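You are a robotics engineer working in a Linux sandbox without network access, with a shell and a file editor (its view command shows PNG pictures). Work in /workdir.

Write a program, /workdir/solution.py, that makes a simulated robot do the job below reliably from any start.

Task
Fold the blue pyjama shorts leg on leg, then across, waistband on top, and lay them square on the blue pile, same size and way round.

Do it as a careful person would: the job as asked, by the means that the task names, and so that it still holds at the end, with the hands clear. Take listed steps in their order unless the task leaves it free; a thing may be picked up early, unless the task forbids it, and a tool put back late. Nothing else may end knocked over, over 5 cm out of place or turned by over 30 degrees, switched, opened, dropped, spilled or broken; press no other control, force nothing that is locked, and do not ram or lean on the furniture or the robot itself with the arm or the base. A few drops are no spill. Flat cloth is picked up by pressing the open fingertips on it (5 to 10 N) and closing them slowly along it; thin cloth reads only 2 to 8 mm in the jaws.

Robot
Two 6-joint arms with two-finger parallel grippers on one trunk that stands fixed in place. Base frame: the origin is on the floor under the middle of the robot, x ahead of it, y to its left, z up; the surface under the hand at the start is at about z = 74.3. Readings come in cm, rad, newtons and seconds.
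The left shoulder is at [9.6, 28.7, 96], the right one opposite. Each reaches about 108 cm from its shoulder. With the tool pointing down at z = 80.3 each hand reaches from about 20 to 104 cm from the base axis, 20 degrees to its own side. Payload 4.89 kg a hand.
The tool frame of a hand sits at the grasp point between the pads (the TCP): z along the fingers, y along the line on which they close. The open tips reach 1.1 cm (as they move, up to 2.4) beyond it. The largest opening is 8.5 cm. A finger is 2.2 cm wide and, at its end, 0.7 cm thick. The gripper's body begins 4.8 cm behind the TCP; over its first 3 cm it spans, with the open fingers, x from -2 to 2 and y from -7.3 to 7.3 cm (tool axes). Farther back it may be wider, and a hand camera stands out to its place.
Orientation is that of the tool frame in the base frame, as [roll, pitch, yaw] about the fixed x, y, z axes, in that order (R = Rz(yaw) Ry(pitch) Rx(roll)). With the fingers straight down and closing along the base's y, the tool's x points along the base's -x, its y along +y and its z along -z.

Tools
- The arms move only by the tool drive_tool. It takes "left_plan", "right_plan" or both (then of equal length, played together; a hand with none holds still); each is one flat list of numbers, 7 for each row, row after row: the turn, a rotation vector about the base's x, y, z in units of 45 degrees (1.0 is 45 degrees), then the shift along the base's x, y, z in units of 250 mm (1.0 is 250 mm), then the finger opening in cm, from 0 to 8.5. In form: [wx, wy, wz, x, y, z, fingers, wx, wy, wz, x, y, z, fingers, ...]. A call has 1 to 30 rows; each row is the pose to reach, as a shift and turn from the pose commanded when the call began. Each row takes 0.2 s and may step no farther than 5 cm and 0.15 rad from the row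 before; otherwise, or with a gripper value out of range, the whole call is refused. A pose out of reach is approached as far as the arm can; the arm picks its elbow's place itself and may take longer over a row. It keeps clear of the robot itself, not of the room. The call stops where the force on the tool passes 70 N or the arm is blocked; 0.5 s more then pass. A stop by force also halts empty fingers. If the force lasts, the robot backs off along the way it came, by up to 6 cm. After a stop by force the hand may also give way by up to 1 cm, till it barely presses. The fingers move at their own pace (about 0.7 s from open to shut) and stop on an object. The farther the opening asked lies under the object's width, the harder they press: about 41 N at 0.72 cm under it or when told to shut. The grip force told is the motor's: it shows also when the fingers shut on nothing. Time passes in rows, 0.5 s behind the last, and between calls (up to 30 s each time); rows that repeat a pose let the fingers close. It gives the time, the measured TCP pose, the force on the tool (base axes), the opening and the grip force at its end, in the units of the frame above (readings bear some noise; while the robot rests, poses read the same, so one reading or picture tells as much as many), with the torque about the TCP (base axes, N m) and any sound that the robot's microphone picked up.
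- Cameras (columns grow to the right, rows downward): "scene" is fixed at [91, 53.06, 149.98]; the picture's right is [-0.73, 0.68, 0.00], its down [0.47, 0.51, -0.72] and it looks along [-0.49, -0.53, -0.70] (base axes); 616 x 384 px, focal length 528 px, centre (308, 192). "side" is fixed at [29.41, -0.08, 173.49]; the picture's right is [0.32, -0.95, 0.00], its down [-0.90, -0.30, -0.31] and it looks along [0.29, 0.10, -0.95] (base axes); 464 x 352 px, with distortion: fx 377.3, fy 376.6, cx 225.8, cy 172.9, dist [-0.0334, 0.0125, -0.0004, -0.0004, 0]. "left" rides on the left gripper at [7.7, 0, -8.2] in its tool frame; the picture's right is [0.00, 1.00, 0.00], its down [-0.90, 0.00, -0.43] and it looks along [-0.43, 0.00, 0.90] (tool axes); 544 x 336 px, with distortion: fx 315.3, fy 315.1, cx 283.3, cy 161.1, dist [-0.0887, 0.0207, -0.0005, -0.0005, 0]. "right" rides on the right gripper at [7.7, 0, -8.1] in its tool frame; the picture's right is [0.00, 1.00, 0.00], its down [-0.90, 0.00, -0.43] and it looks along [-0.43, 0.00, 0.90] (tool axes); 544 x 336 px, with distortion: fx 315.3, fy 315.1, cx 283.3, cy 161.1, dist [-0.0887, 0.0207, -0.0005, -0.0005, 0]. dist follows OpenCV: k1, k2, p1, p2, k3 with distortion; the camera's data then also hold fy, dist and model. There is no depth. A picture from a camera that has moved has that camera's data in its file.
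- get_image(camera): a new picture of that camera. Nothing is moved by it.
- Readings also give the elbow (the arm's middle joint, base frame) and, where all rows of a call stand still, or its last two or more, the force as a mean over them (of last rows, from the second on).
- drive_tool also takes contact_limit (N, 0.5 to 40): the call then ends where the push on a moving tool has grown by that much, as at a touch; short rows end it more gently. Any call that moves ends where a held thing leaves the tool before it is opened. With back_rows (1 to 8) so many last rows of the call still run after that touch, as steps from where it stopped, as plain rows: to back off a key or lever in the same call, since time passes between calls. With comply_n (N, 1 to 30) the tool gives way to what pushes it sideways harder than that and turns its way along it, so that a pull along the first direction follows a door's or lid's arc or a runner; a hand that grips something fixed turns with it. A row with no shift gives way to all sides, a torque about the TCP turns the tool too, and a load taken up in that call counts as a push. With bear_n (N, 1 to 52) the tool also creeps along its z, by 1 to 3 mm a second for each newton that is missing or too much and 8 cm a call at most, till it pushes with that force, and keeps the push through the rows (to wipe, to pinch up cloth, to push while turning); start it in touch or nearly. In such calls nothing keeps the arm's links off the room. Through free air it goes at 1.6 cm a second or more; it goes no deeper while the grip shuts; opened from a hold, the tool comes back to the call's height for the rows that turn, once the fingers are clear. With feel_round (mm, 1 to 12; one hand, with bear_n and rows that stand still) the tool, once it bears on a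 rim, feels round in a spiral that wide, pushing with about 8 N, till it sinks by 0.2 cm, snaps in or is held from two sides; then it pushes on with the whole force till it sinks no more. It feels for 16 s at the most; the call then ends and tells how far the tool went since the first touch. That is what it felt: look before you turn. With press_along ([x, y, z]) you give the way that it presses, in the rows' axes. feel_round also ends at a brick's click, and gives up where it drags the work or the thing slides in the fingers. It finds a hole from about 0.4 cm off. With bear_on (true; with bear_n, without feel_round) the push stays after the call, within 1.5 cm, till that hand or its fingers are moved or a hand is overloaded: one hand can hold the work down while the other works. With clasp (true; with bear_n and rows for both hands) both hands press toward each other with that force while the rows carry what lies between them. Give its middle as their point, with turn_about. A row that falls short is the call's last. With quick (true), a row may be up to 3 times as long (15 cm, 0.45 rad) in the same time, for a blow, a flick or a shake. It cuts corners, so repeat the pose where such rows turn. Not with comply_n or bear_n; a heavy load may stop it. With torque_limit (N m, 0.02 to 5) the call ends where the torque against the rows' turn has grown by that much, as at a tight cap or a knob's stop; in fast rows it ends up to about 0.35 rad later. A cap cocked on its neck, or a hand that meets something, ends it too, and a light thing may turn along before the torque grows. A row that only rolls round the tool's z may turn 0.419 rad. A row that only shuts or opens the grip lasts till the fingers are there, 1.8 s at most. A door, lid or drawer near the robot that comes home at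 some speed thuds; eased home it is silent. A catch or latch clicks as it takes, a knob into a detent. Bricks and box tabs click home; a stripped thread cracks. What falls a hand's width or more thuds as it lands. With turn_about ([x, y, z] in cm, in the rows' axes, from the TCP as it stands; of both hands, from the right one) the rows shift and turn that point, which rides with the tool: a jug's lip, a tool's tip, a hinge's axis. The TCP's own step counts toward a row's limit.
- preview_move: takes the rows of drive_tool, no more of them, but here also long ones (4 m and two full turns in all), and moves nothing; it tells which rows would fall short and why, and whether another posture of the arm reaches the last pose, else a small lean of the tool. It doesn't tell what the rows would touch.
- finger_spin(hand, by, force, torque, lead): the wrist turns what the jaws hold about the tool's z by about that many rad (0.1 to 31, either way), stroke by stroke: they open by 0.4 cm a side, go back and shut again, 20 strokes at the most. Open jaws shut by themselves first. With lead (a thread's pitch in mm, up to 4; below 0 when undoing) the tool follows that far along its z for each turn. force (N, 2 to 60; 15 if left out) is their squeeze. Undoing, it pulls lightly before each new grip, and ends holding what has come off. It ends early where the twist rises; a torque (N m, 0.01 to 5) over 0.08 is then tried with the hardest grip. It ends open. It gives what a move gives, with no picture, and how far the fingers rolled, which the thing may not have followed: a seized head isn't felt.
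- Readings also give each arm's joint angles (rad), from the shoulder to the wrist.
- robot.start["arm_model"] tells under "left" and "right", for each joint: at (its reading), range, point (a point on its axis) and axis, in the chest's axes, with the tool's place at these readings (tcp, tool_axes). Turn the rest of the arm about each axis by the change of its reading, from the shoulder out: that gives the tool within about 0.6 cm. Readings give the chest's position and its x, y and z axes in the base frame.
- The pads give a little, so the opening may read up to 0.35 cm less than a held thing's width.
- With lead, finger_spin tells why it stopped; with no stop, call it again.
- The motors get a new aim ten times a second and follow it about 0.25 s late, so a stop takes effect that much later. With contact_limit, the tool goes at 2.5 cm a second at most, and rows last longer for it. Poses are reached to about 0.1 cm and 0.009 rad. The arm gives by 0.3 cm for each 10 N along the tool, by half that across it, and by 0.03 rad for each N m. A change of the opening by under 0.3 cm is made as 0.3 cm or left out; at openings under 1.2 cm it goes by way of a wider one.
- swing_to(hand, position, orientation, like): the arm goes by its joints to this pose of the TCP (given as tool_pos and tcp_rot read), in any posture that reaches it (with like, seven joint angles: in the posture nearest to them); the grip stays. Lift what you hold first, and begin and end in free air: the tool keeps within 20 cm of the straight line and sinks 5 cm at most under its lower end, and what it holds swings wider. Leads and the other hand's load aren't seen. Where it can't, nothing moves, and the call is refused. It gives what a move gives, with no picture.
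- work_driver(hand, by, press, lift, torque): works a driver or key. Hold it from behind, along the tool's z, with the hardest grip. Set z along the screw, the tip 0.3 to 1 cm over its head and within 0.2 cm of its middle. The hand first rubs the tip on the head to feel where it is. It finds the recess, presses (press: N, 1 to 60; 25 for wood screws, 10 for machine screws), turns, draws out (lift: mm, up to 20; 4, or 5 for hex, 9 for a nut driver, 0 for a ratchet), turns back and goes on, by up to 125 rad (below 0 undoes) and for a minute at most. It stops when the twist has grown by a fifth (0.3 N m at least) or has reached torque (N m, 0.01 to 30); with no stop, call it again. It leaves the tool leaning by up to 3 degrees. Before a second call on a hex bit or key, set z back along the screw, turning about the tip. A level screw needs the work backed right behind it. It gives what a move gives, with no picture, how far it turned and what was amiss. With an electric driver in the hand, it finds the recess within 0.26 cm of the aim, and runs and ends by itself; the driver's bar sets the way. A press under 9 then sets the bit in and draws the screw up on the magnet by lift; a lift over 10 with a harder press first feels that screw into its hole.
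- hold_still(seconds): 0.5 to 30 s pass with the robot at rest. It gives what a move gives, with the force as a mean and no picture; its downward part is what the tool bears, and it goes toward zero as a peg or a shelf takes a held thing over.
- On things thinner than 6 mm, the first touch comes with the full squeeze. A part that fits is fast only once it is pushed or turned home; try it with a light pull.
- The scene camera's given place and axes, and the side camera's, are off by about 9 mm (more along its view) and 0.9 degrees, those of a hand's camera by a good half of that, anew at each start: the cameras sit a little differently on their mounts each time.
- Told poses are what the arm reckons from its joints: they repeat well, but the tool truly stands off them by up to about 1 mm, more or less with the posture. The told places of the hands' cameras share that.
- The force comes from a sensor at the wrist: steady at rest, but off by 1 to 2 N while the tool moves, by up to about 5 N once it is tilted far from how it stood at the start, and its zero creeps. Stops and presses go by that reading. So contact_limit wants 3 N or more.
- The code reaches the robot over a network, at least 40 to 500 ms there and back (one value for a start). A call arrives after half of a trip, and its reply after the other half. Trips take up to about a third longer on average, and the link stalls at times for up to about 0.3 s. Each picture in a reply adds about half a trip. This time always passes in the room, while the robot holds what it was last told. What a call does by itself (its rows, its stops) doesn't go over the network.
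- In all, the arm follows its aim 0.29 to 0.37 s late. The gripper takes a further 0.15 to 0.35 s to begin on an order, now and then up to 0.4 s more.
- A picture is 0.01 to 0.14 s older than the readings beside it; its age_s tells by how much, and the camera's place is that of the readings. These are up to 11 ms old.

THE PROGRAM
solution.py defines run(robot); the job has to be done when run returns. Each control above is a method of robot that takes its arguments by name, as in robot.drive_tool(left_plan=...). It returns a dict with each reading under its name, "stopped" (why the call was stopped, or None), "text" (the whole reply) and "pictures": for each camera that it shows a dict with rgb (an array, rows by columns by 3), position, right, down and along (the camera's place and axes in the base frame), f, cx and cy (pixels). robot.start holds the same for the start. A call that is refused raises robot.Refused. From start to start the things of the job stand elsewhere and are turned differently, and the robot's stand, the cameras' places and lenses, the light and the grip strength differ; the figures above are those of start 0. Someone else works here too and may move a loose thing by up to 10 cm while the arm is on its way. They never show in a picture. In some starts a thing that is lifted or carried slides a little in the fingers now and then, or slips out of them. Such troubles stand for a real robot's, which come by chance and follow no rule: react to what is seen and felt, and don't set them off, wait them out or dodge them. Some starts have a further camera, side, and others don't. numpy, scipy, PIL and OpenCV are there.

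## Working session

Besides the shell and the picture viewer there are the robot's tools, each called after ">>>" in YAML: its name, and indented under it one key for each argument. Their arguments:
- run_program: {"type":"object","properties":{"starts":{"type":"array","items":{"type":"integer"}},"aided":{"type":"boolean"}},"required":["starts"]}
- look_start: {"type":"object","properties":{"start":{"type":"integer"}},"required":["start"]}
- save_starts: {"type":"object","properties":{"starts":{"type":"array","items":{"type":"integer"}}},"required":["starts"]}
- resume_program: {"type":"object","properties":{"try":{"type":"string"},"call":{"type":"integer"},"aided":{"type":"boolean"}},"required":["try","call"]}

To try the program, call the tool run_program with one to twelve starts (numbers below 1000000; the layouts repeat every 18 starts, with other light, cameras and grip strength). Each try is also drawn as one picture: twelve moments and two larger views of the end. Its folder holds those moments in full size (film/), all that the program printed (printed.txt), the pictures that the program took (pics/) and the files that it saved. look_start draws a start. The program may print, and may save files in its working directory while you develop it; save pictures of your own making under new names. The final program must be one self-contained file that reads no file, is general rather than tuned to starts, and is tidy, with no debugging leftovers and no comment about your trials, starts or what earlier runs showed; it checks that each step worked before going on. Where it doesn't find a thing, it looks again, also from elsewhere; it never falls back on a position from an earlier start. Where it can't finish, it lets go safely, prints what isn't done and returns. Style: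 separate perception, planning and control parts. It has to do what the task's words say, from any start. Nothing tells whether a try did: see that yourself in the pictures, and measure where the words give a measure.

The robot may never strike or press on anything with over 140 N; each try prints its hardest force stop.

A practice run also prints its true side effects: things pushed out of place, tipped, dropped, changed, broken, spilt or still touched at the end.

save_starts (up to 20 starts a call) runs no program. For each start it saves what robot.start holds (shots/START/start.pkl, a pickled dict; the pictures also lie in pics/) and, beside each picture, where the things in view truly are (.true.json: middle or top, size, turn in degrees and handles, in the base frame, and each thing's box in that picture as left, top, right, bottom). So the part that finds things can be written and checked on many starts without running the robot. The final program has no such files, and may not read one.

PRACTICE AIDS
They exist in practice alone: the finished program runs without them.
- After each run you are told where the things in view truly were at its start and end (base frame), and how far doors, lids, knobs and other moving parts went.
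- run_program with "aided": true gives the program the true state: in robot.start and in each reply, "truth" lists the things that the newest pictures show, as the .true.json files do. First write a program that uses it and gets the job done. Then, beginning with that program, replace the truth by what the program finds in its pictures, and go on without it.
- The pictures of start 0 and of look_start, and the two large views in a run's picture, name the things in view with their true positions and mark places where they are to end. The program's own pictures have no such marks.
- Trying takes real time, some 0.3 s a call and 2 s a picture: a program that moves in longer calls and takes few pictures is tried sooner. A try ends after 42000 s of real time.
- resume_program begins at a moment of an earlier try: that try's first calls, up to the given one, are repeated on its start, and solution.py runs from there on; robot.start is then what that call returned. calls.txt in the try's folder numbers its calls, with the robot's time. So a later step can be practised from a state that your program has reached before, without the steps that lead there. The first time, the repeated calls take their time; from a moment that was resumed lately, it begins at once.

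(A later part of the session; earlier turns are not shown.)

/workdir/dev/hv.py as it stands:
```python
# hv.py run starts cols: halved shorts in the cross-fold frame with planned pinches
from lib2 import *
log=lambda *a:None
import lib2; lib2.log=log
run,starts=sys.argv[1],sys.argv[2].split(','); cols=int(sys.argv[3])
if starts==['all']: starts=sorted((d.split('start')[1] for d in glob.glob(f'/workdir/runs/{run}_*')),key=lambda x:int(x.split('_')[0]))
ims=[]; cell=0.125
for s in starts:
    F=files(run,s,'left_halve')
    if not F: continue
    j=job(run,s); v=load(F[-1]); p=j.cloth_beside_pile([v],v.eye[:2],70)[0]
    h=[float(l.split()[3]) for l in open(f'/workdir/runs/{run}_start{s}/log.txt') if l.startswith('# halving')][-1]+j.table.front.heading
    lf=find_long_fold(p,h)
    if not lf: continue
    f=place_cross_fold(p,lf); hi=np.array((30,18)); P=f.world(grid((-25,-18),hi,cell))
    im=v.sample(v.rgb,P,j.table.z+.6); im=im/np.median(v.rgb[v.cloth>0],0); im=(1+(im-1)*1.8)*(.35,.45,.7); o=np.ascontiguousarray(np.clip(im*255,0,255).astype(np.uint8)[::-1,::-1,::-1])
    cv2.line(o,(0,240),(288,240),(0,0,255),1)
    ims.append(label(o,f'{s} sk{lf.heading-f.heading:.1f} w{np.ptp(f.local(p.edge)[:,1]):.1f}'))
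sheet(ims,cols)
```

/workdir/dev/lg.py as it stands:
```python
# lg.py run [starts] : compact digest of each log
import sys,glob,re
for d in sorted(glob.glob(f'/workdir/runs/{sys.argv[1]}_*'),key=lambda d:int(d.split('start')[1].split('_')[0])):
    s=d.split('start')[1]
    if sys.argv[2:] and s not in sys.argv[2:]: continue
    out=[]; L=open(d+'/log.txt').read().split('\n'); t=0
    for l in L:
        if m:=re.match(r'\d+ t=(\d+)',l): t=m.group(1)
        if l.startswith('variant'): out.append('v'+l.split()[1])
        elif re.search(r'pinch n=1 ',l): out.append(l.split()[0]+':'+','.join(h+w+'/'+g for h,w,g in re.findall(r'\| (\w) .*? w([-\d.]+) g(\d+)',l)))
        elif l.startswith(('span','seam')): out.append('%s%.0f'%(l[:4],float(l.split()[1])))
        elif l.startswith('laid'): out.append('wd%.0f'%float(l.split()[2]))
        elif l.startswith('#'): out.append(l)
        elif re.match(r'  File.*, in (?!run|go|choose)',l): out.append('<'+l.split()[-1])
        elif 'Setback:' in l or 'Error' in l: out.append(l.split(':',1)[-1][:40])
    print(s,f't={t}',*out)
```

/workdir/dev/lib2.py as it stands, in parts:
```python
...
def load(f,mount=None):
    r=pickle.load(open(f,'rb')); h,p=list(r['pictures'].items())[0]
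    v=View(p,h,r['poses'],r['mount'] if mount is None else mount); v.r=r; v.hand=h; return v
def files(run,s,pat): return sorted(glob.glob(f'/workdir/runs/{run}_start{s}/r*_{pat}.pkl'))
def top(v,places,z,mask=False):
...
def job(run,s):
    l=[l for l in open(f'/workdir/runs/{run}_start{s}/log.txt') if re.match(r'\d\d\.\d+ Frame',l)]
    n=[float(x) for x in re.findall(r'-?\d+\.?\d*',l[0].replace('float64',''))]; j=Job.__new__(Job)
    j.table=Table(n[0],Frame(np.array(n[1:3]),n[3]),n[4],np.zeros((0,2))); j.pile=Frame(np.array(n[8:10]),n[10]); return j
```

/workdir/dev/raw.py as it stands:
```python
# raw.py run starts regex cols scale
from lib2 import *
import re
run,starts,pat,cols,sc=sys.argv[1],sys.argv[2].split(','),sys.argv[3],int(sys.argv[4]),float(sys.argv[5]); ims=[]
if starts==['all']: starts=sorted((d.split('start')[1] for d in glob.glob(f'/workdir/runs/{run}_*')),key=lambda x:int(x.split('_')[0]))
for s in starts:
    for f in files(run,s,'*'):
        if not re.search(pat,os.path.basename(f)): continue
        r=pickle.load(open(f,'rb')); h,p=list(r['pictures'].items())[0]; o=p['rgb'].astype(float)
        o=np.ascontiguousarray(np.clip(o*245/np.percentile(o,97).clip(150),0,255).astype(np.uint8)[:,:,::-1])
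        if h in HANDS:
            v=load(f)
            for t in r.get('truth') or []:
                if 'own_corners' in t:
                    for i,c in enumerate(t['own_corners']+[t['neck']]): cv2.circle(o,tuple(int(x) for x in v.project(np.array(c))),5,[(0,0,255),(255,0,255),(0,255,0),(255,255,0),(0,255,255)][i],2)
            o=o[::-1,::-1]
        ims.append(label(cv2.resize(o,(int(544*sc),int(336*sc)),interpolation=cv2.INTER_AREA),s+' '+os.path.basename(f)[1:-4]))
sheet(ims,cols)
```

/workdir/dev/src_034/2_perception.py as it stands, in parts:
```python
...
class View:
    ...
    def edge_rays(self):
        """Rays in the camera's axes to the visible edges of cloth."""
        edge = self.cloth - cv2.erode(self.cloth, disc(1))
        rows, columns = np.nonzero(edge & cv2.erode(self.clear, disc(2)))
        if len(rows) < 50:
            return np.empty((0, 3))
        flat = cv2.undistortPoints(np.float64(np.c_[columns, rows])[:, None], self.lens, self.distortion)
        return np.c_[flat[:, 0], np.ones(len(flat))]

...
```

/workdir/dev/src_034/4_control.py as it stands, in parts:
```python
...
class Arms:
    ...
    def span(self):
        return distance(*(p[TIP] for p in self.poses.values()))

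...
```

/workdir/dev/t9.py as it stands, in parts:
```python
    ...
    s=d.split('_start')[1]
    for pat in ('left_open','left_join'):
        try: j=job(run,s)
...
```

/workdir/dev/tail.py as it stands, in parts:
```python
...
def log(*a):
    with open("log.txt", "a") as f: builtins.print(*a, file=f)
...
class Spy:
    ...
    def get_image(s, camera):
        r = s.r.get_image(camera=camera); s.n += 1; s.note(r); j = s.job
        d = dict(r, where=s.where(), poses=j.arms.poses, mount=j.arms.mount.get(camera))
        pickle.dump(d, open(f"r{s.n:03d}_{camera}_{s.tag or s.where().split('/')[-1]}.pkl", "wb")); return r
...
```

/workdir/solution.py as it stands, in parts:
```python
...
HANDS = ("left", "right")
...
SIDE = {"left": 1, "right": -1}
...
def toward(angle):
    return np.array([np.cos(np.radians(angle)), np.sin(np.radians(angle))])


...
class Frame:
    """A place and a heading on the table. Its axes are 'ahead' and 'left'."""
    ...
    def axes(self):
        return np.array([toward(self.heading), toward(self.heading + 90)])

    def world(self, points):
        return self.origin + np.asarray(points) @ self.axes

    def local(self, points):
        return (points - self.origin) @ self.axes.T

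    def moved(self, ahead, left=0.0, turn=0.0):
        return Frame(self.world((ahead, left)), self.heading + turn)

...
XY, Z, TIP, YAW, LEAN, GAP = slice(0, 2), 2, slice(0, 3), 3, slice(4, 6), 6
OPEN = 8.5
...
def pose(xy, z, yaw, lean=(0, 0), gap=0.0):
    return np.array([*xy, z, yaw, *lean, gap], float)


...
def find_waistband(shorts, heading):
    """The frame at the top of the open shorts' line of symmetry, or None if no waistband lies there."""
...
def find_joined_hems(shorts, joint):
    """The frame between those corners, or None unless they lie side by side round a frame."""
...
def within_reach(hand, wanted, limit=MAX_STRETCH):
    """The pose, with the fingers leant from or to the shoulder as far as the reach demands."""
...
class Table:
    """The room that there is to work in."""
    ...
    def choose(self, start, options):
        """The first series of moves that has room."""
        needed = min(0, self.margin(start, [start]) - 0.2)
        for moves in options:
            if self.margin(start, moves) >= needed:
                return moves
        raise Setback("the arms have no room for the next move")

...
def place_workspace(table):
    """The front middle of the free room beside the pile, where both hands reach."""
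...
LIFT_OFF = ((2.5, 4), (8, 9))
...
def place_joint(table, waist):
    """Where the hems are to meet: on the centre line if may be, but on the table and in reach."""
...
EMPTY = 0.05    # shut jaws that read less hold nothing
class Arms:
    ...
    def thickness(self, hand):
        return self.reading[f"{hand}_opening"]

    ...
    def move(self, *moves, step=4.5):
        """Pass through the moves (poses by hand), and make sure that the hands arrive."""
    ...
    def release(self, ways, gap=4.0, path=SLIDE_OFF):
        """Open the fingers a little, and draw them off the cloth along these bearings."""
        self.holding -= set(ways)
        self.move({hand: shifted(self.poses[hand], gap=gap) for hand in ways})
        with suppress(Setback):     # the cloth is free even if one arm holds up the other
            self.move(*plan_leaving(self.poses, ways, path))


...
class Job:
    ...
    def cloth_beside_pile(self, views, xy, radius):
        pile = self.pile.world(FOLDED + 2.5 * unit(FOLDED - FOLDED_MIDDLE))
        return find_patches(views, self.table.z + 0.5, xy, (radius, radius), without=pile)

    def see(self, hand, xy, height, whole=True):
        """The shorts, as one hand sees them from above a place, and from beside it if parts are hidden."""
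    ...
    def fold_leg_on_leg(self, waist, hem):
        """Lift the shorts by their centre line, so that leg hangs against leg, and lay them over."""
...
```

View /workdir/dev/m.jpg

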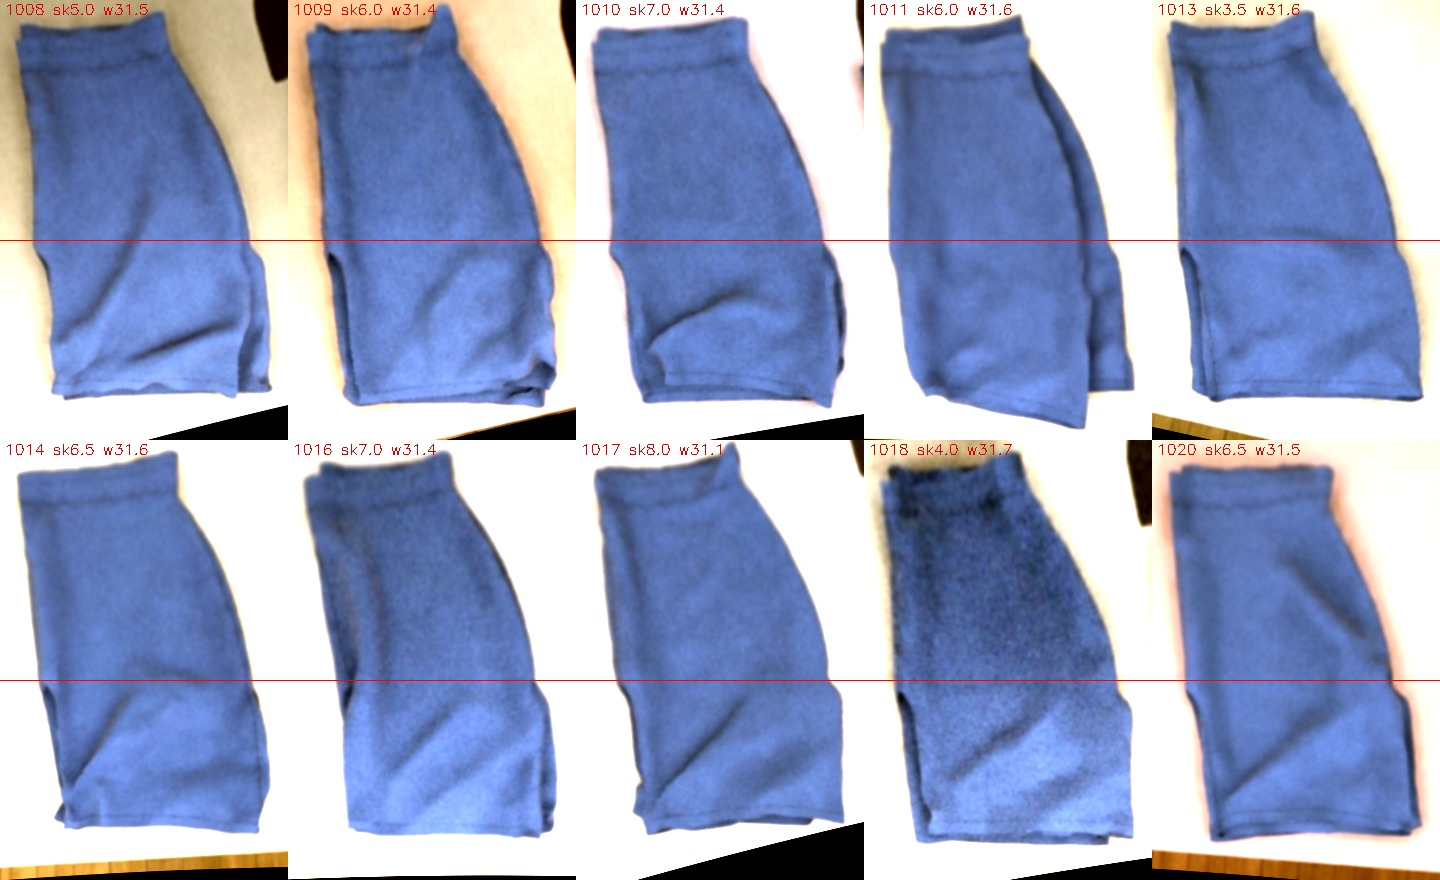

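```bash
cd /workdir/dev; python last.py '034:1022' 'left_(open|legs)' 6 0.25 '(36,38)' '[1,2,3,4,5,6]'; cp m.jpg m1.jpg;  python last.py '034:1009,1017' 'left_(legs)' 6 0.25 '(36,38)' "'all'"; cp m.jpg m2.jpg; ls ../runs/034_start1025 | grep -E 'r1[2-4]' | tr '\n' ' ';  ls ../runs/034_start1017 | grep -E 'r[23]' | tr '\n' ' '; python raw.py 034 1025,1017 'r(12[5-9]|13[01])_.*pick|r3[34]' 6 0.559;  python -c "
import cv2,numpy as np
cv2.imwrite('m.jpg',np.vstack([cv2.imread(f) for f in ('m1.jpg','m2.jpg','m.jpg')]))"; grep -h "^take" ../runs/034_start1022/log.txt | sed 's/np.float64//g; s/Corner//g; s/array//g' | sed -E 's/(\.[0-9])[0-9]+/\1/g' | head -7;  grep -h "^take" ../runs/034_start1017/log.txt | sed 's/np.float64//g; s/Corner//g; s/array//g' | sed -E 's/(\.[0-9])[0-9]+/\1/g' | tail -3
```

```text
r120_left_halve.pkl r125_left_pick.pkl r127_left_pick.pkl r129_left_pick.pkl r131_left_pick.pkl r133_left_pick.pkl r138_left_pick.pkl r140_left_pick.pkl r142_left_pick.pkl r144_left_pick.pkl r146_left_pick.pkl r216_right_end.pkl r218_right_end.pkl r223_left_pick.pkl r225_left_pick.pkl r227_left_pick.pkl r229_left_pick.pkl r250_right_pick.pkl r252_left_pick.pkl r254_left_pick.pkl r256_left_pick.pkl r267_right_trail.pkl r269_right_trail.pkl r284_left_wide.pkl r286_left_wide.pkl r304_right_trail.pkl r306_right_trail.pkl r321_left_legs.pkl r323_left_legs.pkl r325_left_legs.pkl r327_left_legs.pkl r329_left_pick.pkl r330_right_pick.pkl r340_right_pick.pkl r349_right_pick.pkl take {'right': (tip=([49.0,  5.0]), inward=(103.6), angle=119.1)}
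take {'left': (tip=([28.9, 24.1]), inward=(1.7), angle=106.1)}
take {'left': (tip=([46.8, 27.5 ]), inward=(7.6), angle=137.0), 'right': (tip=([48.9, -4.7]), inward=(3.2), angle=112.4)}
take {'left': (tip=([49.4, 33.6]), inward=(-88.1), angle=108.2), 'right': (tip=([72.1,  4.3]), inward=(166.8), angle=102.4)}
take {'left': (tip=([39.2, 32.1]), inward=(-35.9), angle=148.5), 'right': (tip=([ 40.4, -14.1]), inward=(48.1), angle=109.4)}
take {'left': (tip=([74.9, 35.7]), inward=(-139.3), angle=113.7), 'right': (tip=([74.7,  1.3 ]), inward=(144.4), angle=104.1)}
take {'left': (tip=([38.1, 31.6]), inward=(-40.9), angle=120.8), 'right': (tip=([ 45.1, -10.7]), inward=(82.5), angle=133.0)}
take {'left': (tip=([80.7, 28.8]), inward=(175.7), angle=118.5), 'right': (tip=([36.3, -7.1]), inward=(59.7), angle=83.5)}
take {'right': (tip=([36.2, -6.8]), inward=(64.0), angle=80.2)}
take {'right': (tip=([36.4, -5.9 ]), inward=(63.8), angle=77.1)}
```

View /workdir/dev/m.jpg

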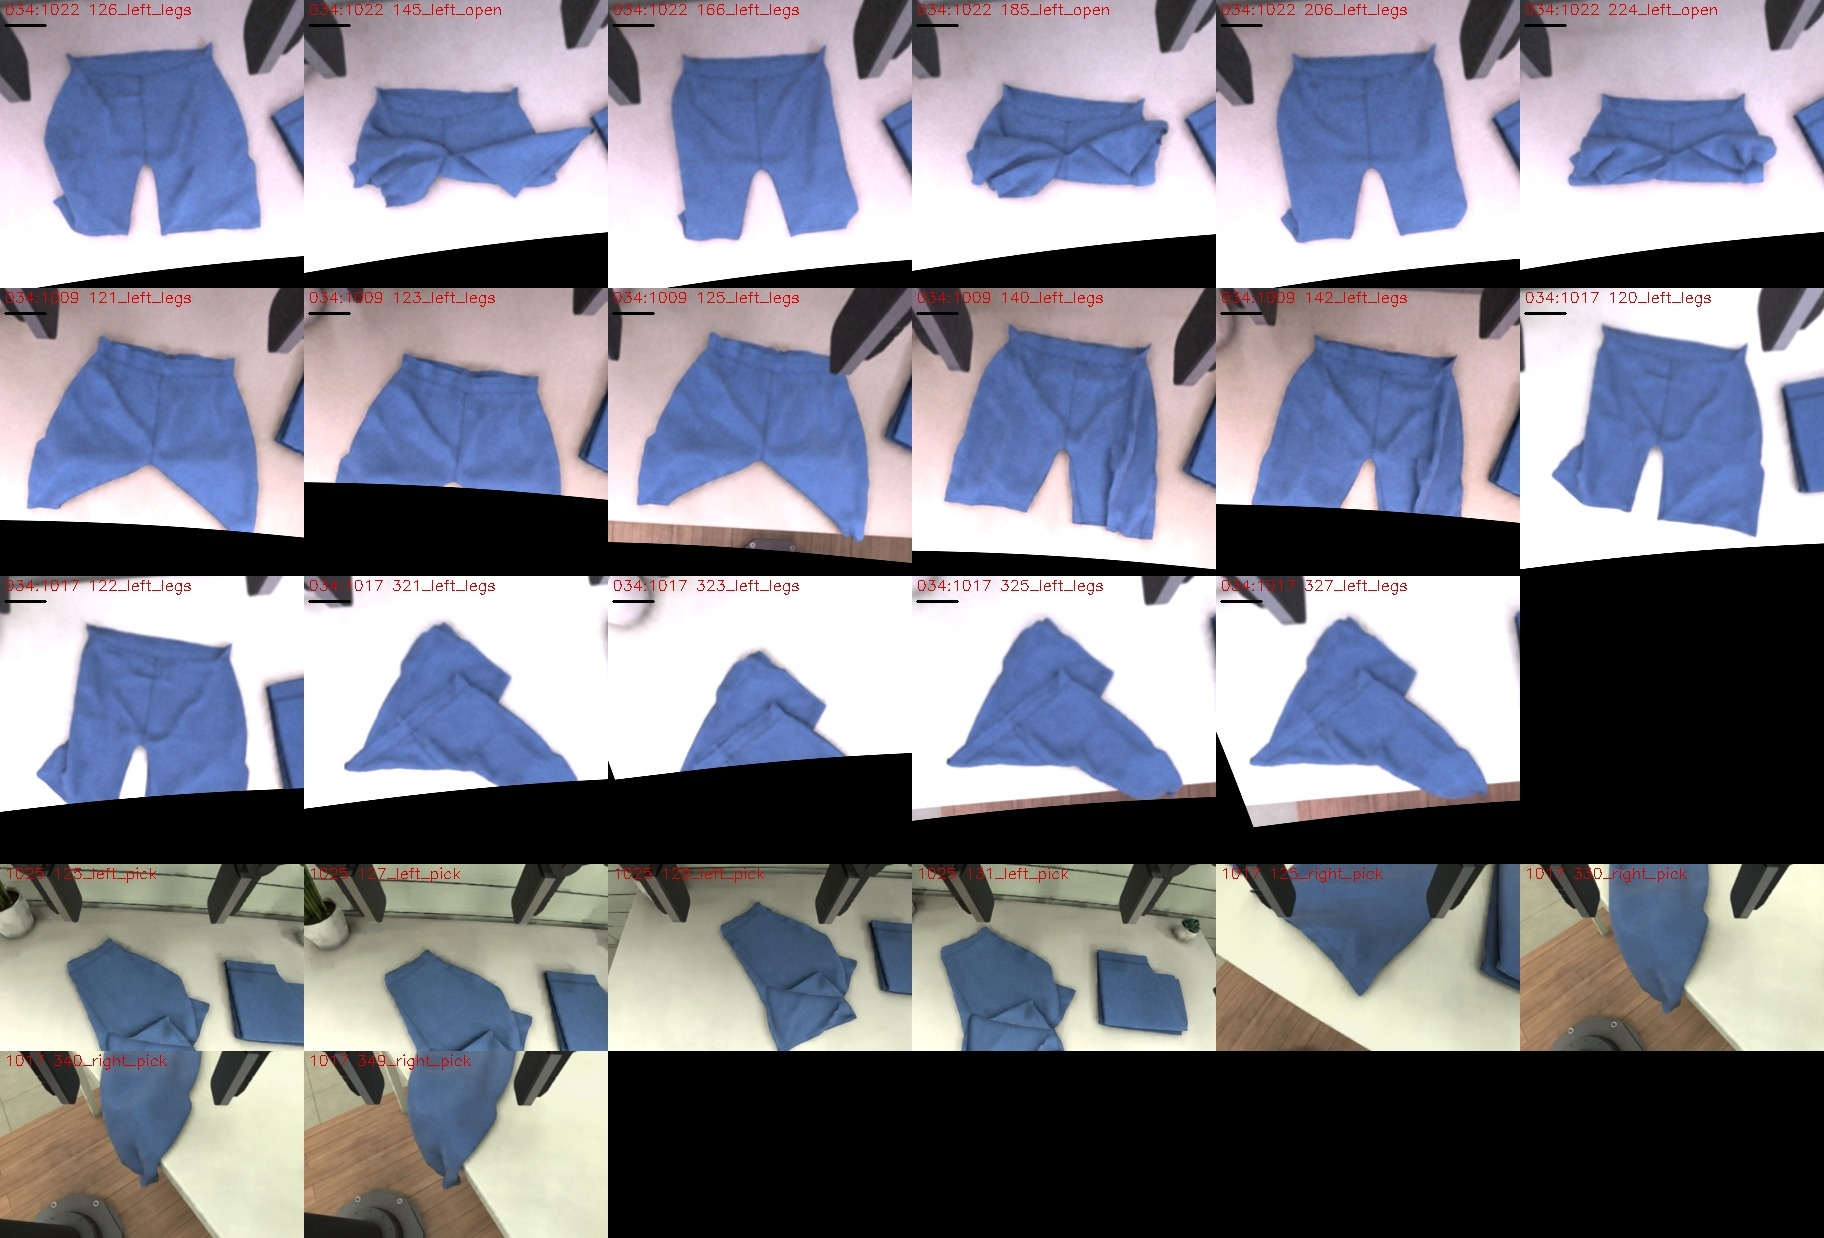

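```bash
cd /workdir/dev
for r in 030 031 032 033; do python lg.py $r 2>/dev/null | python -c "
import sys,re
for l in sys.stdin:
    for m in re.finditer(r'span(\d+) (?:#[^#]*?)?# open (\d+) \[ *([-\d.]+)[^#]*(?:# tips[^#]*)?# joined (\d+) ([^#]*)((?:#[^#]*){0,4})',l):
        h=re.search(r'halved (\d+)',m.group(6))
        print('$r',l.split()[0],l.split()[2] if l.split()[2][0]=='v' else '',*m.groups()[:4],m.group(5).replace('array','')[:22],h and h.group(1))
"; done | column -c 200
```

```text
bash: column: command not found
Exception ignored on flushing sys.stdout:
BrokenPipeError: [Errno 32] Broken pipe
Exception ignored on flushing sys.stdout:
BrokenPipeError: [Errno 32] Broken pipe
```

```bash
cd /workdir/dev; for r in 032 033; do python lg.py $r 2>/dev/null | python -c "
import sys,re
for l in sys.stdin:
    for m in re.finditer(r'span(\d+) (?:#[^#]*?)?# open (\d+) \[ *([-\d.]+)[^#]*(?:# tips[^#]*)?# joined (\d+) ([^#]*)((?:#[^#]*){0,4})',l):
        h=re.search(r'halved (\d+)',m.group(6))
        print('$r',l.split()[0],l.split()[2] if l.split()[2][0]=='v' else '',*m.groups()[:4],m.group(5).replace('array','')[:22],h and h.group(1))
"; done; python lg.py 033 6 | cut -c1-900; python last.py '033:6' 'left_(join|halve)' 6 0.25 '(36,38)' "'all'"
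```

```text
032 0 v0001 64 1374 -8. 2067 (([43.,  0.]), 0)  1222
032 1 v1010 64 1500 -5. 2042 (([44.,  0.]), 0)  1172
032 3 v0100 42 1340 -8. 1342 (([36., -6.]), -30)  1067
032 5 v1111 64 1477 -6. 1910 (([43., -0.]), 0)  1210
032 6 v0010 59 1354 -8. 1452 (([35., -7.]), -30)  1191
032 8 v1000 65 1457 -7. 2042 (([43.,  1.]), 0)  1173
032 9 v0111 63 1424 -8. 1980 (([43., -0.]), -2)  1138
032 10 v1100 63 1456 -7. 1973 (([43., -0.]), -2)  None
032 11 v0000 64 1435 -6. 1437 (([33.,  7.]), 30)  1167
032 12 v1011 65 1389 -8. 2020 (([43.,  0.]), 0)  1185
032 16 v0100 65 1431 -7. 1626 (([38.,  0.]), -8)  1166
032 17 v1110 63 1516 -6. 1982 (([43., -1.]), -3)  1159
033 2  64 1457 -7. 1835 (([43., -1.]), -3)  1160
033 3  64 1365 -8. 1973 (([43., -0.]), 0)  None
033 4  64 1367 -8. 1922 (([44., -0.]), -2)  1177
033 5  64 1318 -7. 1937 (([43.,  0.]), -2)  None
033 6  63 1244 -9. 1374 (([32., -8.]), -36)  None
033 7  63 1472 -6. 1887 (([43.,  1.]), 2)  1133
033 11  64 1417 -7. 1852 (([43., -0.]), -3)  1125
033 13  64 1232 -9. 1638 (([42., -0.]), 0)  None
033 14  63 1371 -8. 1883 (([43., -0.]), -2)  None
033 14  58 1320 -8. 1233 (([31.,  9.]), 36)  None
033 15  66 1309 -9. 1777 (([43.,  0.]), -2)  1097
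033 16  64 1335 -9. 1672 (([38.,  0.]), -12)  1136
6 t=428 # pick 512 False 27.0 47:l0.17/79 59:r0.29/83 span42 76:l0.35/34 span63 # open 1244 [-9.  0.] [[-30.0, 15.0], [-29.0, -17.0]] 95:l0.55/8,r0.55/17 # tips [-1.2  1.3] [-1.8 -2.6] # joined 1374 (array([32., -8.]), -36) # !! the legs do not lie side by side | # pick 1378 True 46.0 118:l0.2/83,r0.43/51 137:l0.35/29,r0.32/30 span65 # open 1339 [-7. -1.] [[-32.0, 14.0], [-31.0, -17.0]] 156:l0.32/83,r0.49/15 # tips [-1.8  2.3] [-2.6 -2.6] # joined 1907 (array([43.,  0.]), -2) # halving left 6 0 168:l0.55/55,r0.32/35 span37 # pile 0.5 # halved 1135 44.0 # -0.2 18.5 28.2 186:l0.81/63,r0.55/49 # ahead [-1.3 -3.4] # beyond [ 0.5 -0.2  0.7  0.4] # top 6.9 4.1
```

View /workdir/dev/m.jpg

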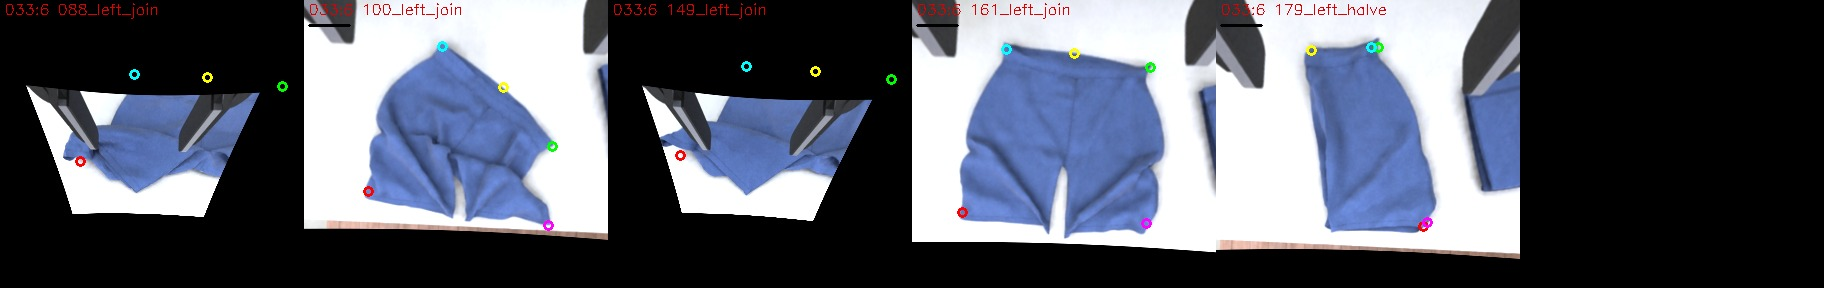

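```bash
cd /workdir/dev; python last.py '032:3,6,11' 'left_(join|halve)' 6 0.25 '(36,38)' "[1,2]"; python lg.py 032 3 6 11 | grep -o "halving.*" | cut -c1-260
```

```text
halving left 0 0 204:l0.64/9,r0.61/43 span36 # pile 0.4 # halved 1067 43.5 # !! leg does not lie neatly on leg | 233:l0.72/53 245:r0.29/74 span33 262:l0.41/75 span44 280:r0.41/74 span46 # !! the arms have no room for the next move | 305:l0.43/15 317:r0.32/20 s
halving left -12 20 107:l0.43/83,r0.35/83 span35 # pile 0.5 # halved 1191 41.9 # !! leg does not lie neatly on leg | 136:l0.17/83 148:r0.43/83 span49 165:l0.35/29 span60 # open 1179 [-11.  -2.] None # !! the shorts do not lie open | 194:l0.41/13,r0.67/37 span5
halving left 8 20 112:l0.47/39,r0.61/44 span36 # pile 0.4 # halved 1167 44.0 # 0.8 19.3 30.2 133:l0.79/46,r0.43/14 # ahead [ 3.9 -4.4] # beyond [1.3 3.3 1.6 1.1] # !! the shorts do not lie square on the pile | 162:r0.43/65 # pile 2.1 186:l0.61/9 199:r0.65/37 s
```

View /workdir/dev/m.jpg

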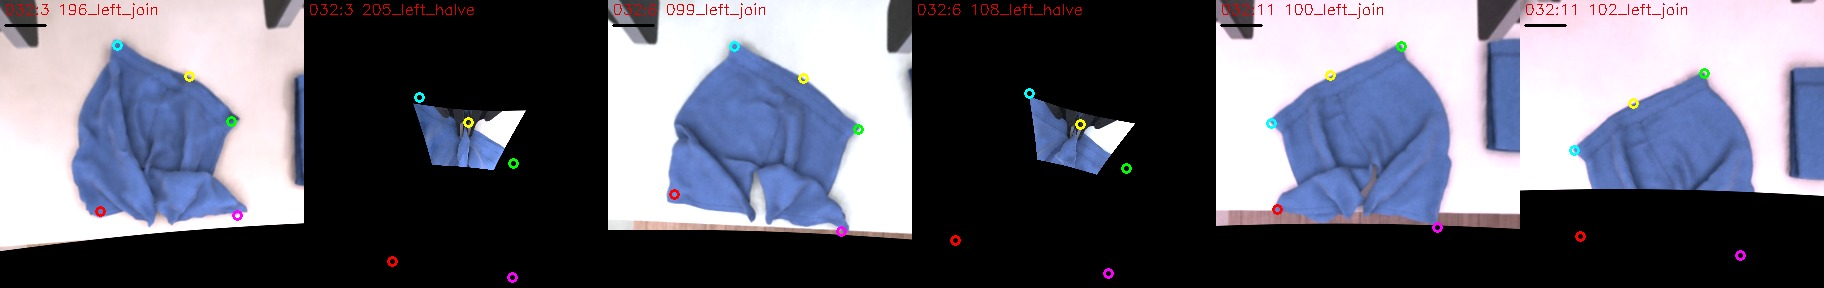

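```bash
cd /workdir/dev; python last.py '032:3,6,11,16;033:16,13' 'left_(halve)' 6 0.2 '(30,28)' "[-1]"
```

```text
(no output)
```

View /workdir/dev/m.jpg

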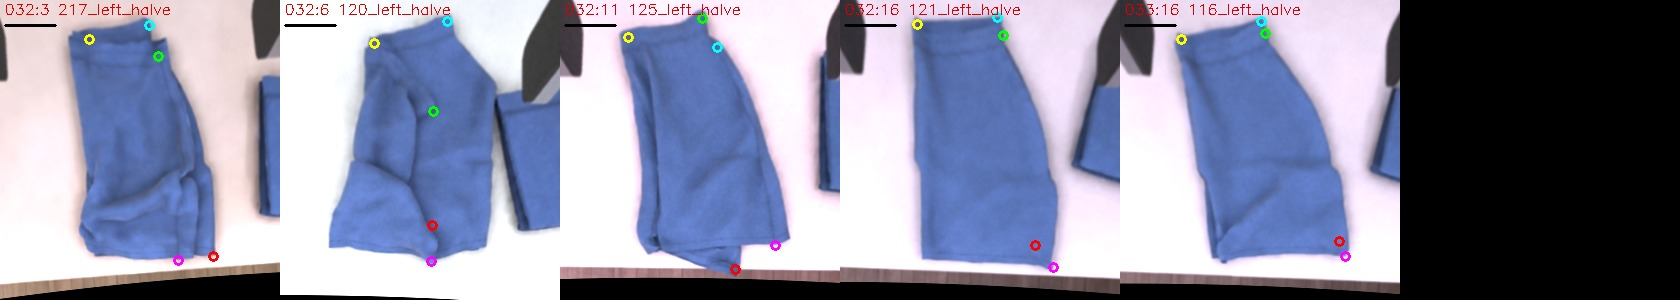

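```bash
cd /workdir; ls runs | grep -vE '^[0-9]+_start[0-9]+$' | head; cat dev/mkr.py; ls runs | cut -d_ -f1 | uniq -c | tr '\n' ' '; grep -h real runs/034_*/log.txt | tr '\n' ' '; grep -h real runs/028_*/log.txt; sed -n '80,100p' runs/034_start1017/calls.txt | cut -c1-100; cat dev/dry.py
```

```text
# mkr.py run exp.py -> solution.py that restores the survey of that run's starts (for resume_program)
import sys,glob,pickle,re,numpy as np
S={}
for d in glob.glob(f'/workdir/runs/{sys.argv[1]}_*'):
    l=[l for l in open(d+'/log.txt') if re.match(r'\d\d\.\d+ Frame',l)]
    if not l: continue
    n=[float(x) for x in re.findall(r'-?\d+\.?\d*',l[0].replace('float64',''))]
    R={h:pickle.load(open(sorted(glob.glob(d+f'/r*_{h}_*.pkl'))[-1],'rb')) for h in ('left','right')}
    S[float(pickle.load(open('/workdir/shots/%s/start.pkl'%d.split('start')[1],'rb'))['pictures']['scene']['position'][0])]=(int(d.split('start')[1]),n,{h:R[h]['mount'].tolist() for h in R})
src=''.join(open(f).read() for f in sorted(glob.glob('/workdir/dev/src/[1-5]*.py')))
open('/workdir/solution.py','w').write(src+open('/workdir/dev/tail.py').read()+f'STATE={S}\n'+'''
def restore(spy):
    j = spy.job = Job(spy); a = j.arms
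    if "left_tool_pos" not in a.reading: a.reading = spy.r.hold_still(seconds=0.5)
    cx = spy.r.get_image(camera="scene")["pictures"]["scene"]["position"][0]; spy.n += 1
    s, n, m = STATE[min(STATE, key=lambda c: abs(c - cx))]
    j.table = Table(n[0], Frame(np.array(n[1:3]), n[3]), n[4], np.array([n[6:8] + 8 * toward(q) for q in range(0, 360, 20)])); j.pile = Frame(np.array(n[8:10]), n[10])
    for h in HANDS:
        a.mount[h] = np.array(m[h]); w = a.thickness(h); a.gap[h] = 0.0 if w < 1.3 else min(w, OPEN)
        if EMPTY < w < 1.3: a.holding.add(h)
    return j, s
'''+open('/workdir/dev/'+sys.argv[2]).read())
      1 002       1 003       4 004      12 006      12 007       6 008       3 009      12 010      12 011       1 012       1 013       1 014       1 015       1 016       1 017       1 018       1 019       1 020       1 021       1 022       1 023      12 024      12 025       1 026       1 027       1 028      12 029      12 030       1 031      12 032      12 033      12 034 real 3584.0010986328125 real 4719.950266361237 real 3441.6893498897552 real 3305.1797585487366 real 3523.22167634964 real 3385.673602581024 real 3471.685883998871 real 6000.003051042557 real 3621.617508172989 real 3166.0856153964996 real 6041.096397399902 real 2666.895002603531 real 961.685314655304
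80 147.9 s drive_tool
81 149.5 s drive_tool
82 151.4 s drive_tool
83 154.6 s drive_tool
84 154.7 s get_image
85 157.7 s drive_tool
86 157.8 s get_image
87 157.9 s get_image
88 159.3 s drive_tool
89 160.7 s drive_tool
90 161.6 s drive_tool
91 162.5 s drive_tool
92 165.1 s drive_tool
93 167.7 s drive_tool
94 172.0 s drive_tool
95 173.6 s drive_tool
96 175.7 s drive_tool
97 178.9 s drive_tool
98 179.0 s get_image
99 180.0 s drive_tool
100 181.4 s drive_tool
# kinematic dry run: fake robot + fake perception, on measured layouts.  dry.py N [layouts]
from lib2 import *
import builtins,inspect,traceback; builtins.log=lambda *a: None
LAY={0:((27.1,-6.3),-3.5,(93.8,65.6),(71.8,-14.6),-14.5),1:((28.7,-10.8),-3,(94.9,60.4),(77.8,-22),-22.4),2:((24.9,-23.9),1,(85.5,54.8),(68.3,-22),12),4:((53.3,-10.5),-2,(116.3,65.6),(90.6,-11.6),15.4),6:((43.6,-28),-2,(106.6,46.3),(84.3,-29.3),12.8),7:((25.6,-11.6),-5.5,(95.4,61.5),(60.6,-16.2),-8.3),12:((51.9,-18),5,(105.3,60.3),(93,-14.7),5.2),13:((23.5,-16.4),-0.5,(86,62.6),(60.4,-16.8),7),14:((30.7,-21.3),6,(84.3,59.1),(67.7,-17.5),29.7),15:((37.1,-20.9),1.5,(97,61.3),(73.4,-19.6),15.7),16:((40.2,13.9),-2.5,(104.3,86),(87.6,5.8),-13.8),17:((49.7,-20.2),-5.5,(117.7,53),(95.7,-26.9),-8.4)}
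N=sum([[n]*k for n,k in (('upper',9),('elbow',4),('fore',9),('w1',4),('w2',4),('tool',5),('knuck',4),('cam',2))],[])
def why(s,start,moves):
    rows=interpolate(start,[{**start,**moves[0]},*moves[1:]],6); l,r=[Posture(h,rows[h]) for h in HANDS]
    ap=distance(l.balls[:,:,None],r.balls[:,None])-l.radii[:,None]-r.radii; i,a,b=np.unravel_index(ap.argmin(),ap.shape)
    return f"m{s.margin(start,moves):.1f} apart {ap.min():.1f}@{i}/{len(ap)} {N[a]}-{N[b]} str {l.stretch.min():.0f}-{l.stretch.max():.1f} {r.stretch.min():.0f}-{r.stretch.max():.1f} roll {abs(l.roll).max():.0f} {abs(r.roll).max():.0f} low {min((x.balls[...,2]-x.radii).min() for x in (l,r))-s.z:.1f}"
old=Table.choose; OUT=[]; WHY=['']
def choose(s,start,options):
    seen=[]
    try: return old(s,start,(seen.append(o) or o for o in options))
    except Setback: WHY[0]=why(s,start,max(seen,key=lambda m:s.margin(start,m))) if seen else 'none'; raise
Table.choose=choose
class FA(Arms):
    def __init__(s): s.P={'left':pose((55,30),105,0,gap=8.5),'right':pose((55,-30),105,0,gap=8.5)}; s.holding=set(); s.t=0; s.robot=s; s.gap={h:8.5 for h in HANDS}; s.reading={'stopped':None}; s.slip=1e9; s.empty=None
    def drive_tool(s,**k):
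        for h in k: s.P[h[:-5]][GAP]=0
        return s.reading
    poses=property(lambda s:{h:p.copy() for h,p in s.P.items()})
    def _drive(s,rows,**k):
        n=len(next(iter(rows.values())))
        if s.t>s.slip and s.holding: s.slip=1e9; s.empty=rng.choice(sorted(s.holding)); n=rng.integers(1,n+1); rows={h:r[:n] for h,r in rows.items()}
        mv=[{h:r[i] for h,r in rows.items()} for i in range(n)]
        if s.T.margin(s.P,mv)<-1: OUT.append("\n    MARGIN "+'/'.join(f.function for f in inspect.stack(0)[1:4])+' '+why(s.T,s.P,mv))
        for h,r in rows.items():
            t,a=tool_frame(np.vstack([s.P[h],r])); assert distance(t[1:],t[:-1]).max()<5 and Rotation.from_matrix(a[1:]@a[:-1].transpose(0,2,1)).magnitude().max()<.15 and n<=30
            s.P[h]=pose_of_tool(h,*tool_frame(r[-1]),r[-1,GAP]); s.gap[h]=r[-1,GAP]
        s.t+=len(r)*.2+.7
    def thickness(s,h): return 0 if h==s.empty else .4
    def look(s,h): s.t+=.4
    def push(s,h): return max(0,(s.floor-s.P[h][Z])/.03)
    floor=74.3
    def feel(s,m):
        for h in m: s.P[h][Z]=s.floor
    def tighten(s,longest,slack):
        l,r=s.P.values(); w=unit(l[XY]-r[XY]); d=min(longest,s.taut.pop(0))-s.span
        s.move({h:shifted(p,SIDE[h]*w*d/2) for h,p in s.P.items()},step=.5)
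def setup(n,jit):
    o,hd,pl,pc,yaw=LAY[n]; j=Job.__new__(Job); j.arms=FA(); d=jit*rng.uniform(-2,2,2); j.pile=Frame(np.array(pc)+d,yaw); f=Frame(np.array(o)+d,hd)
    j.table=Table(74,f,71,pickle.load(open('lay.pkl','rb'))[n][1]+d); j.Q=[]; j.arms.T=j.table; j.near=place_workspace(j.table); j.seen_at=f.world((21,24))
    class P:
        whole=True; middle=j.seen_at
        def corner(s,outward,near=None): return Corner(near if near is not None else j.near.world(j.Q.pop(0)),wrap(outward+180+(near is None)*jit*rng.normal()*20),90)
        sharp_corner=corner; corner_again=lambda s,c:c
    j.S=[]; j.cloth_beside_pile=lambda *a:[(j.S.pop(0) or P)() if j.S else P()]
    return j,f
find_pile=lambda *a:None
import lib2; lib2.find_pile=find_pile; lib2.find_patches=lambda *a:[1]; lib2.lies_square=lambda *a:True
def patch(fr,poly,mirror=True):
    poly=np.array(poly,float)
    if mirror: poly=np.vstack([poly,poly[::-1]*(1,-1)])
    G=grid((-60,-40),(5,40),.2); m=np.zeros(G.shape[:2],np.uint8); cv2.fillPoly(m,[np.int32((poly+(60,40))[:,::-1]/.2)],1)
    return Patch(fr.world(G[m>0]),fr.world(trace(poly)),True)
TENT=[(0,19),(-4,19),(-17,23),(-21,31),(-33,15),(-23,0)]
oph=lib2.place_halving; END=[0]
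def ph(*a): r=oph(*a); END[0]=r[0]; return r
lib2.place_halving=ph
if __name__=='__main__':
  for n,seed in product(map(int,sys.argv[2:]) if sys.argv[2:] else LAY,eval(sys.argv[1])):
    rng=np.random.default_rng(100*seed+n); jit=seed>0; R=lambda *s:jit*rng.normal(size=len(s))*s
    builtins.V=dict(tail=((28, 9, 2.5), (26, 5.5, 2.5), (32, 4.5, 4)),join=[((8, 15, 11, 10), (1, 9, 8, 25)),((16,14,14,10),(6,9,12,25),(1,5,7,32))][(n+seed)%2],lean=45,force=14,off=((3,3),(3,9)))
    j,f=setup(n,jit); a=j.arms; OUT.clear(); WHY[0]=''; builtins.log=lambda *x: OUT.append(x[1:]) if x[0] in('# ahead','# halving') else None
    if seed>=100: a.slip=rng.uniform(10,165)
    try:
      try:
        st=place_open_lay(j.table,j.pile); OUT+=[f.local(st.world((-57,0))),round(st.heading-f.heading)]
        j.Q=[(16,-3)+R(3,6)]; j.S=[lambda:patch(f.moved(31,24),[(0,10),(-20,10)])]; j.hangs=0
        a.taut=[42+R(4)[0],64,38+R(1)[0]]; j.Q+=[(3,8)+R(2,6)]; taut=j.take_hems(); w=st.moved(*((-8,1,0)+R(1.5,.5,2))); j.S=[lambda:patch(w,TENT)]; r=j.lay_open(taut)
        e=max(-47,1.5-f.local(w.origin)[0])-1.5; c=abs(R(4)[0]); w2=place_joint(j.table,w).moved(-1.5,0,R(4)[0]).moved(-e-c)
        j.S=[None,None,lambda:patch(w2,[(0,19),(-4,19),(-25,27),(e+c,25),(e+c,0)])]; r=j.join_legs(*r)
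        j.S=[lambda:patch(END[0].moved(23,2),[(0,0),(0,-18.5),(-4,-18.5),(-21,-26),(-48,-27),(-45,0)],False)]; r=j.fold_leg_on_leg(*r)
        j.fold_on_to_pile(*r); a.floor=78; j.pat_flat(); a.floor=74.3; j.inspect_pile(); OUT.append(round(a.t)); a.slip=1e9
        j.let_go(); a.floor=78; j.S=[lambda:patch(f.moved(31,24),[(0,2),(-2,2)]),lambda:patch(j.near.moved(35,-6),[(0,10),(-35,10)])]; op=j.check_pile
        def tl(): a.floor=74.3; op()
        j.check_pile=tl; j.Q=[(14,6)+R(3,7),(3,8)+R(2,6),(14,0)+R(3,5)]; a.taut=[48,44,62,62,62]; w3=st.moved(-20)
        j.S+=[None]*6+[lambda:patch(w3,[(-30,30),(-24,20),(0,rng.choice([-1,1])*16),(-24,-20),(-30,-30),(-35,-20),(-35,20)],False),None,None,lambda:patch(st.moved(-14),TENT),None,None,lambda:patch(st.moved(-4),[(0,19),(-4,19),(-25,27),(-46,25),(-46,0)])]; j.take_hems()
      except Setback as e:
        if 'no cloth' not in str(e): raise
        OUT.append(('slip',a.empty,traceback.extract_tb(e.__traceback__)[1].name)); j.let_go(); j.look_down('left',j.seen_at,55)
      print(n,seed,'ok',*OUT)
    except Setback as e:
        print(n,seed,'FAIL',e,*OUT,[t.name for t in traceback.extract_tb(e.__traceback__)][1:5],WHY[0])
```

```bash
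cd /workdir/dev; cat > mkr.py <<'E'
# mkr.py run start exp.py ['extra code'] -> solution.py that restores the survey of that try (for resume_program)
from lib2 import *
run,s=sys.argv[1:3]; d=f'/workdir/runs/{run}_start{s}'
l=[l for l in open(d+'/log.txt') if re.match(r'\d\d\.\d+ Frame',l)]
n=[float(x) for x in re.findall(r'-?\d+\.?\d*',l[0].replace('float64',''))]
m={h:pickle.load(open(sorted(glob.glob(d+f'/r*_{h}_*.pkl'))[-1],'rb'))['mount'].tolist() for h in HANDS}
j=job(run,s); v=load(files(run,s,'left_open')[0]); w=find_waistband(j.cloth_beside_pile([v],v.eye[:2],70)[0],j.table.front.heading)
src=''.join(open(f).read() for f in sorted(glob.glob('/workdir/dev/src/[1-5]*.py')))
open('/workdir/solution.py','w').write(src+open('/workdir/dev/tail.py').read()+f'STATE={(n,m)}\nWAIST=Frame(np.array({w.origin.tolist()}),{float(w.heading)})\n'+'''
def restore(spy):
    j = spy.job = Job(spy); a = j.arms; n, m = STATE
    if "left_tool_pos" not in a.reading: a.reading = spy.r.hold_still(seconds=0.5)
    j.table = Table(n[0], Frame(np.array(n[1:3]), n[3]), n[4], np.array([n[6:8] + 8 * toward(q) for q in range(0, 360, 20)])); j.pile = Frame(np.array(n[8:10]), n[10])
    j.near = place_workspace(j.table); j.seen_at = j.near.world((22, 0)); j.hangs = 1
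    log(j.table.z, j.table.front, j.table.depth, len(j.table.plants), j.table.plants.mean(0), j.pile)
    for h in HANDS:
        a.mount[h] = np.array(m[h]); w = a.thickness(h); a.gap[h] = 0.0 if w < 1.3 else min(w, OPEN)
        if EMPTY < w < 1.3: a.holding.add(h)
    return j
'''+open('/workdir/dev/'+sys.argv[3]).read()+'\n'.join(sys.argv[4:])+'\n')
E
cat > e17.py <<'E'
def plan_joining(table, start, joint, gap):
    def hand_at(hand, ahead, apart, height, turn):
        yaw = joint.heading + 180 * round((start[hand][YAW] - joint.heading) / 180) + SIDE[hand] * turn
        return within_reach(hand, pose(joint.world((ahead, SIDE[hand] * apart)), table.z + height, yaw, -SIDE[hand] * turn * joint.axes[1]))
    return [{hand: hand_at(hand, *stage) for hand in HANDS} for stage in (*V, (0, gap / 2, 1.8, 35))]
STAGED = False; HALVE = False
def go(spy):
    j = restore(spy); table, arms = j.table, j.arms; waist = WAIST; spy.tag = "join"
    joint = place_joint(table, waist)
    moves = table.choose(arms.poses, (plan_joining(table, arms.poses, joint, gap) for gap in (6, 7, 8, 9)))
    if STAGED:
        for m in moves: arms.move(m, step=3); spy.get_image("scene")
    else: arms.move(*moves, step=3)
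    arms.release({hand: joint.heading + 90 * SIDE[hand] for hand in HANDS}, gap=3, path=LIFT_OFF)
    shorts = j.see("left", joint.world((17, 0)), 62)
    waist, hem = find_waistband(shorts, waist.heading), find_joined_hems(shorts, joint)
    print("# joined", round(shorts.area), waist and (joint.local(waist.origin).round(), round(waist.heading - joint.heading)))
    spy.tag = "halve"
    if HALVE: j.fold_leg_on_leg(waist.moved(-4), hem.moved(3.7))
E
python mkr.py 034 1017 e17.py 'V=((16,15,14,10),(14,10,25,20),(6,7,15,28),(1,5,7,32));STAGED=True'; grep -E '^9[2-5] ' ../runs/034_start1017/log.txt | cut -c1-100;  grep -E '^9[4-7] ' ../runs/034_start1022/log.txt | cut -c1-100
```

```text
92 t=165 join:do/new/join_legs/take/pinch n=6 | l [61.54 35.36 75.78] F[ 1.1 -2.   2.9] w1.43 g1.3 |
93 t=168 join:do/new/join_legs/take/pinch n=1 | l [61.56 35.46 75.78] F[ 0.8 -1.3  2.7] w0.31 g86.5 
94 t=172 join:do/new/join_legs/move n=18 | l [41.11 25.81 76.9 ] F[ 1.  -1.1  0. ] w0.31 g86.8 | r [
95 t=174 join:do/new/join_legs/release/move n=1 | l [41.1  25.81 76.89] F[ 0.1 -2.1 -0.8] w3.04 g0.0
94 t=199 join:do/new/join_legs/take/pinch n=6 | l [49.08 27.82 76.94] F[0.8 0.3 5.2] w1.52 g4.9 | r 
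95 t=206 join:do/new/join_legs/take/pinch n=1 | l [49.05 27.73 77.14] F[-1.5 -3.6 11.1] w0.48 g75.4 
96 t=210 join:do/new/join_legs/move n=18 | l [30.18 15.51 77.95] F[ 1.3 -0.6  1.4] w0.44 g75.6 | r [
97 t=212 join:do/new/join_legs/release/move n=1 | l [30.13 15.43 77.85] F[ 0.9 -0.4  0.6] w3.04 g0.1
```

>>> resume_program:
  try: "034_start1017"
  call: 93
  aided: true

```text
start 1017: the program ran to its end; ended at 188 s after 14 calls; force stops 0; side effects: none; picture: runs/035_start1017/film.png
truly, at the start (base frame, cm): blue pyjama shorts middle [56.2, 5.1, 75.7], its own corners (two of the hem, then the upper outer ends) [[58.8, 12.7, 73.2], [60.0, -4.9, 73.2], [55.7, 6.1, 75.2], [58.7, 7.2, 75.9]], the middle of its top edge [60.1, 12.3, 75.5], 21% lying open; folded pyjama shorts middle [71.1, -30.6, 75.5], turned -79.0 degrees; folded pyjama shorts middle [69.3, -30.8, 73.8], turned -81.0 degrees
truly, at the end (base frame, cm): blue pyjama shorts middle [54.9, 21.7, 74.7], its own corners (two of the hem, then the upper outer ends) [[44.4, 37.6, 74.5], [49.3, 9.1, 73.4], [78.8, 11.1, 74.0], [62.4, 32.4, 73.2]], the middle of its top edge [72.8, 29.7, 73.4], 49% lying open; folded pyjama shorts middle [71.1, -30.6, 75.5], turned -79.0 degrees; folded pyjama shorts middle [69.3, -30.8, 73.8], turned -81.0 degrees
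# joined 1147 None
```

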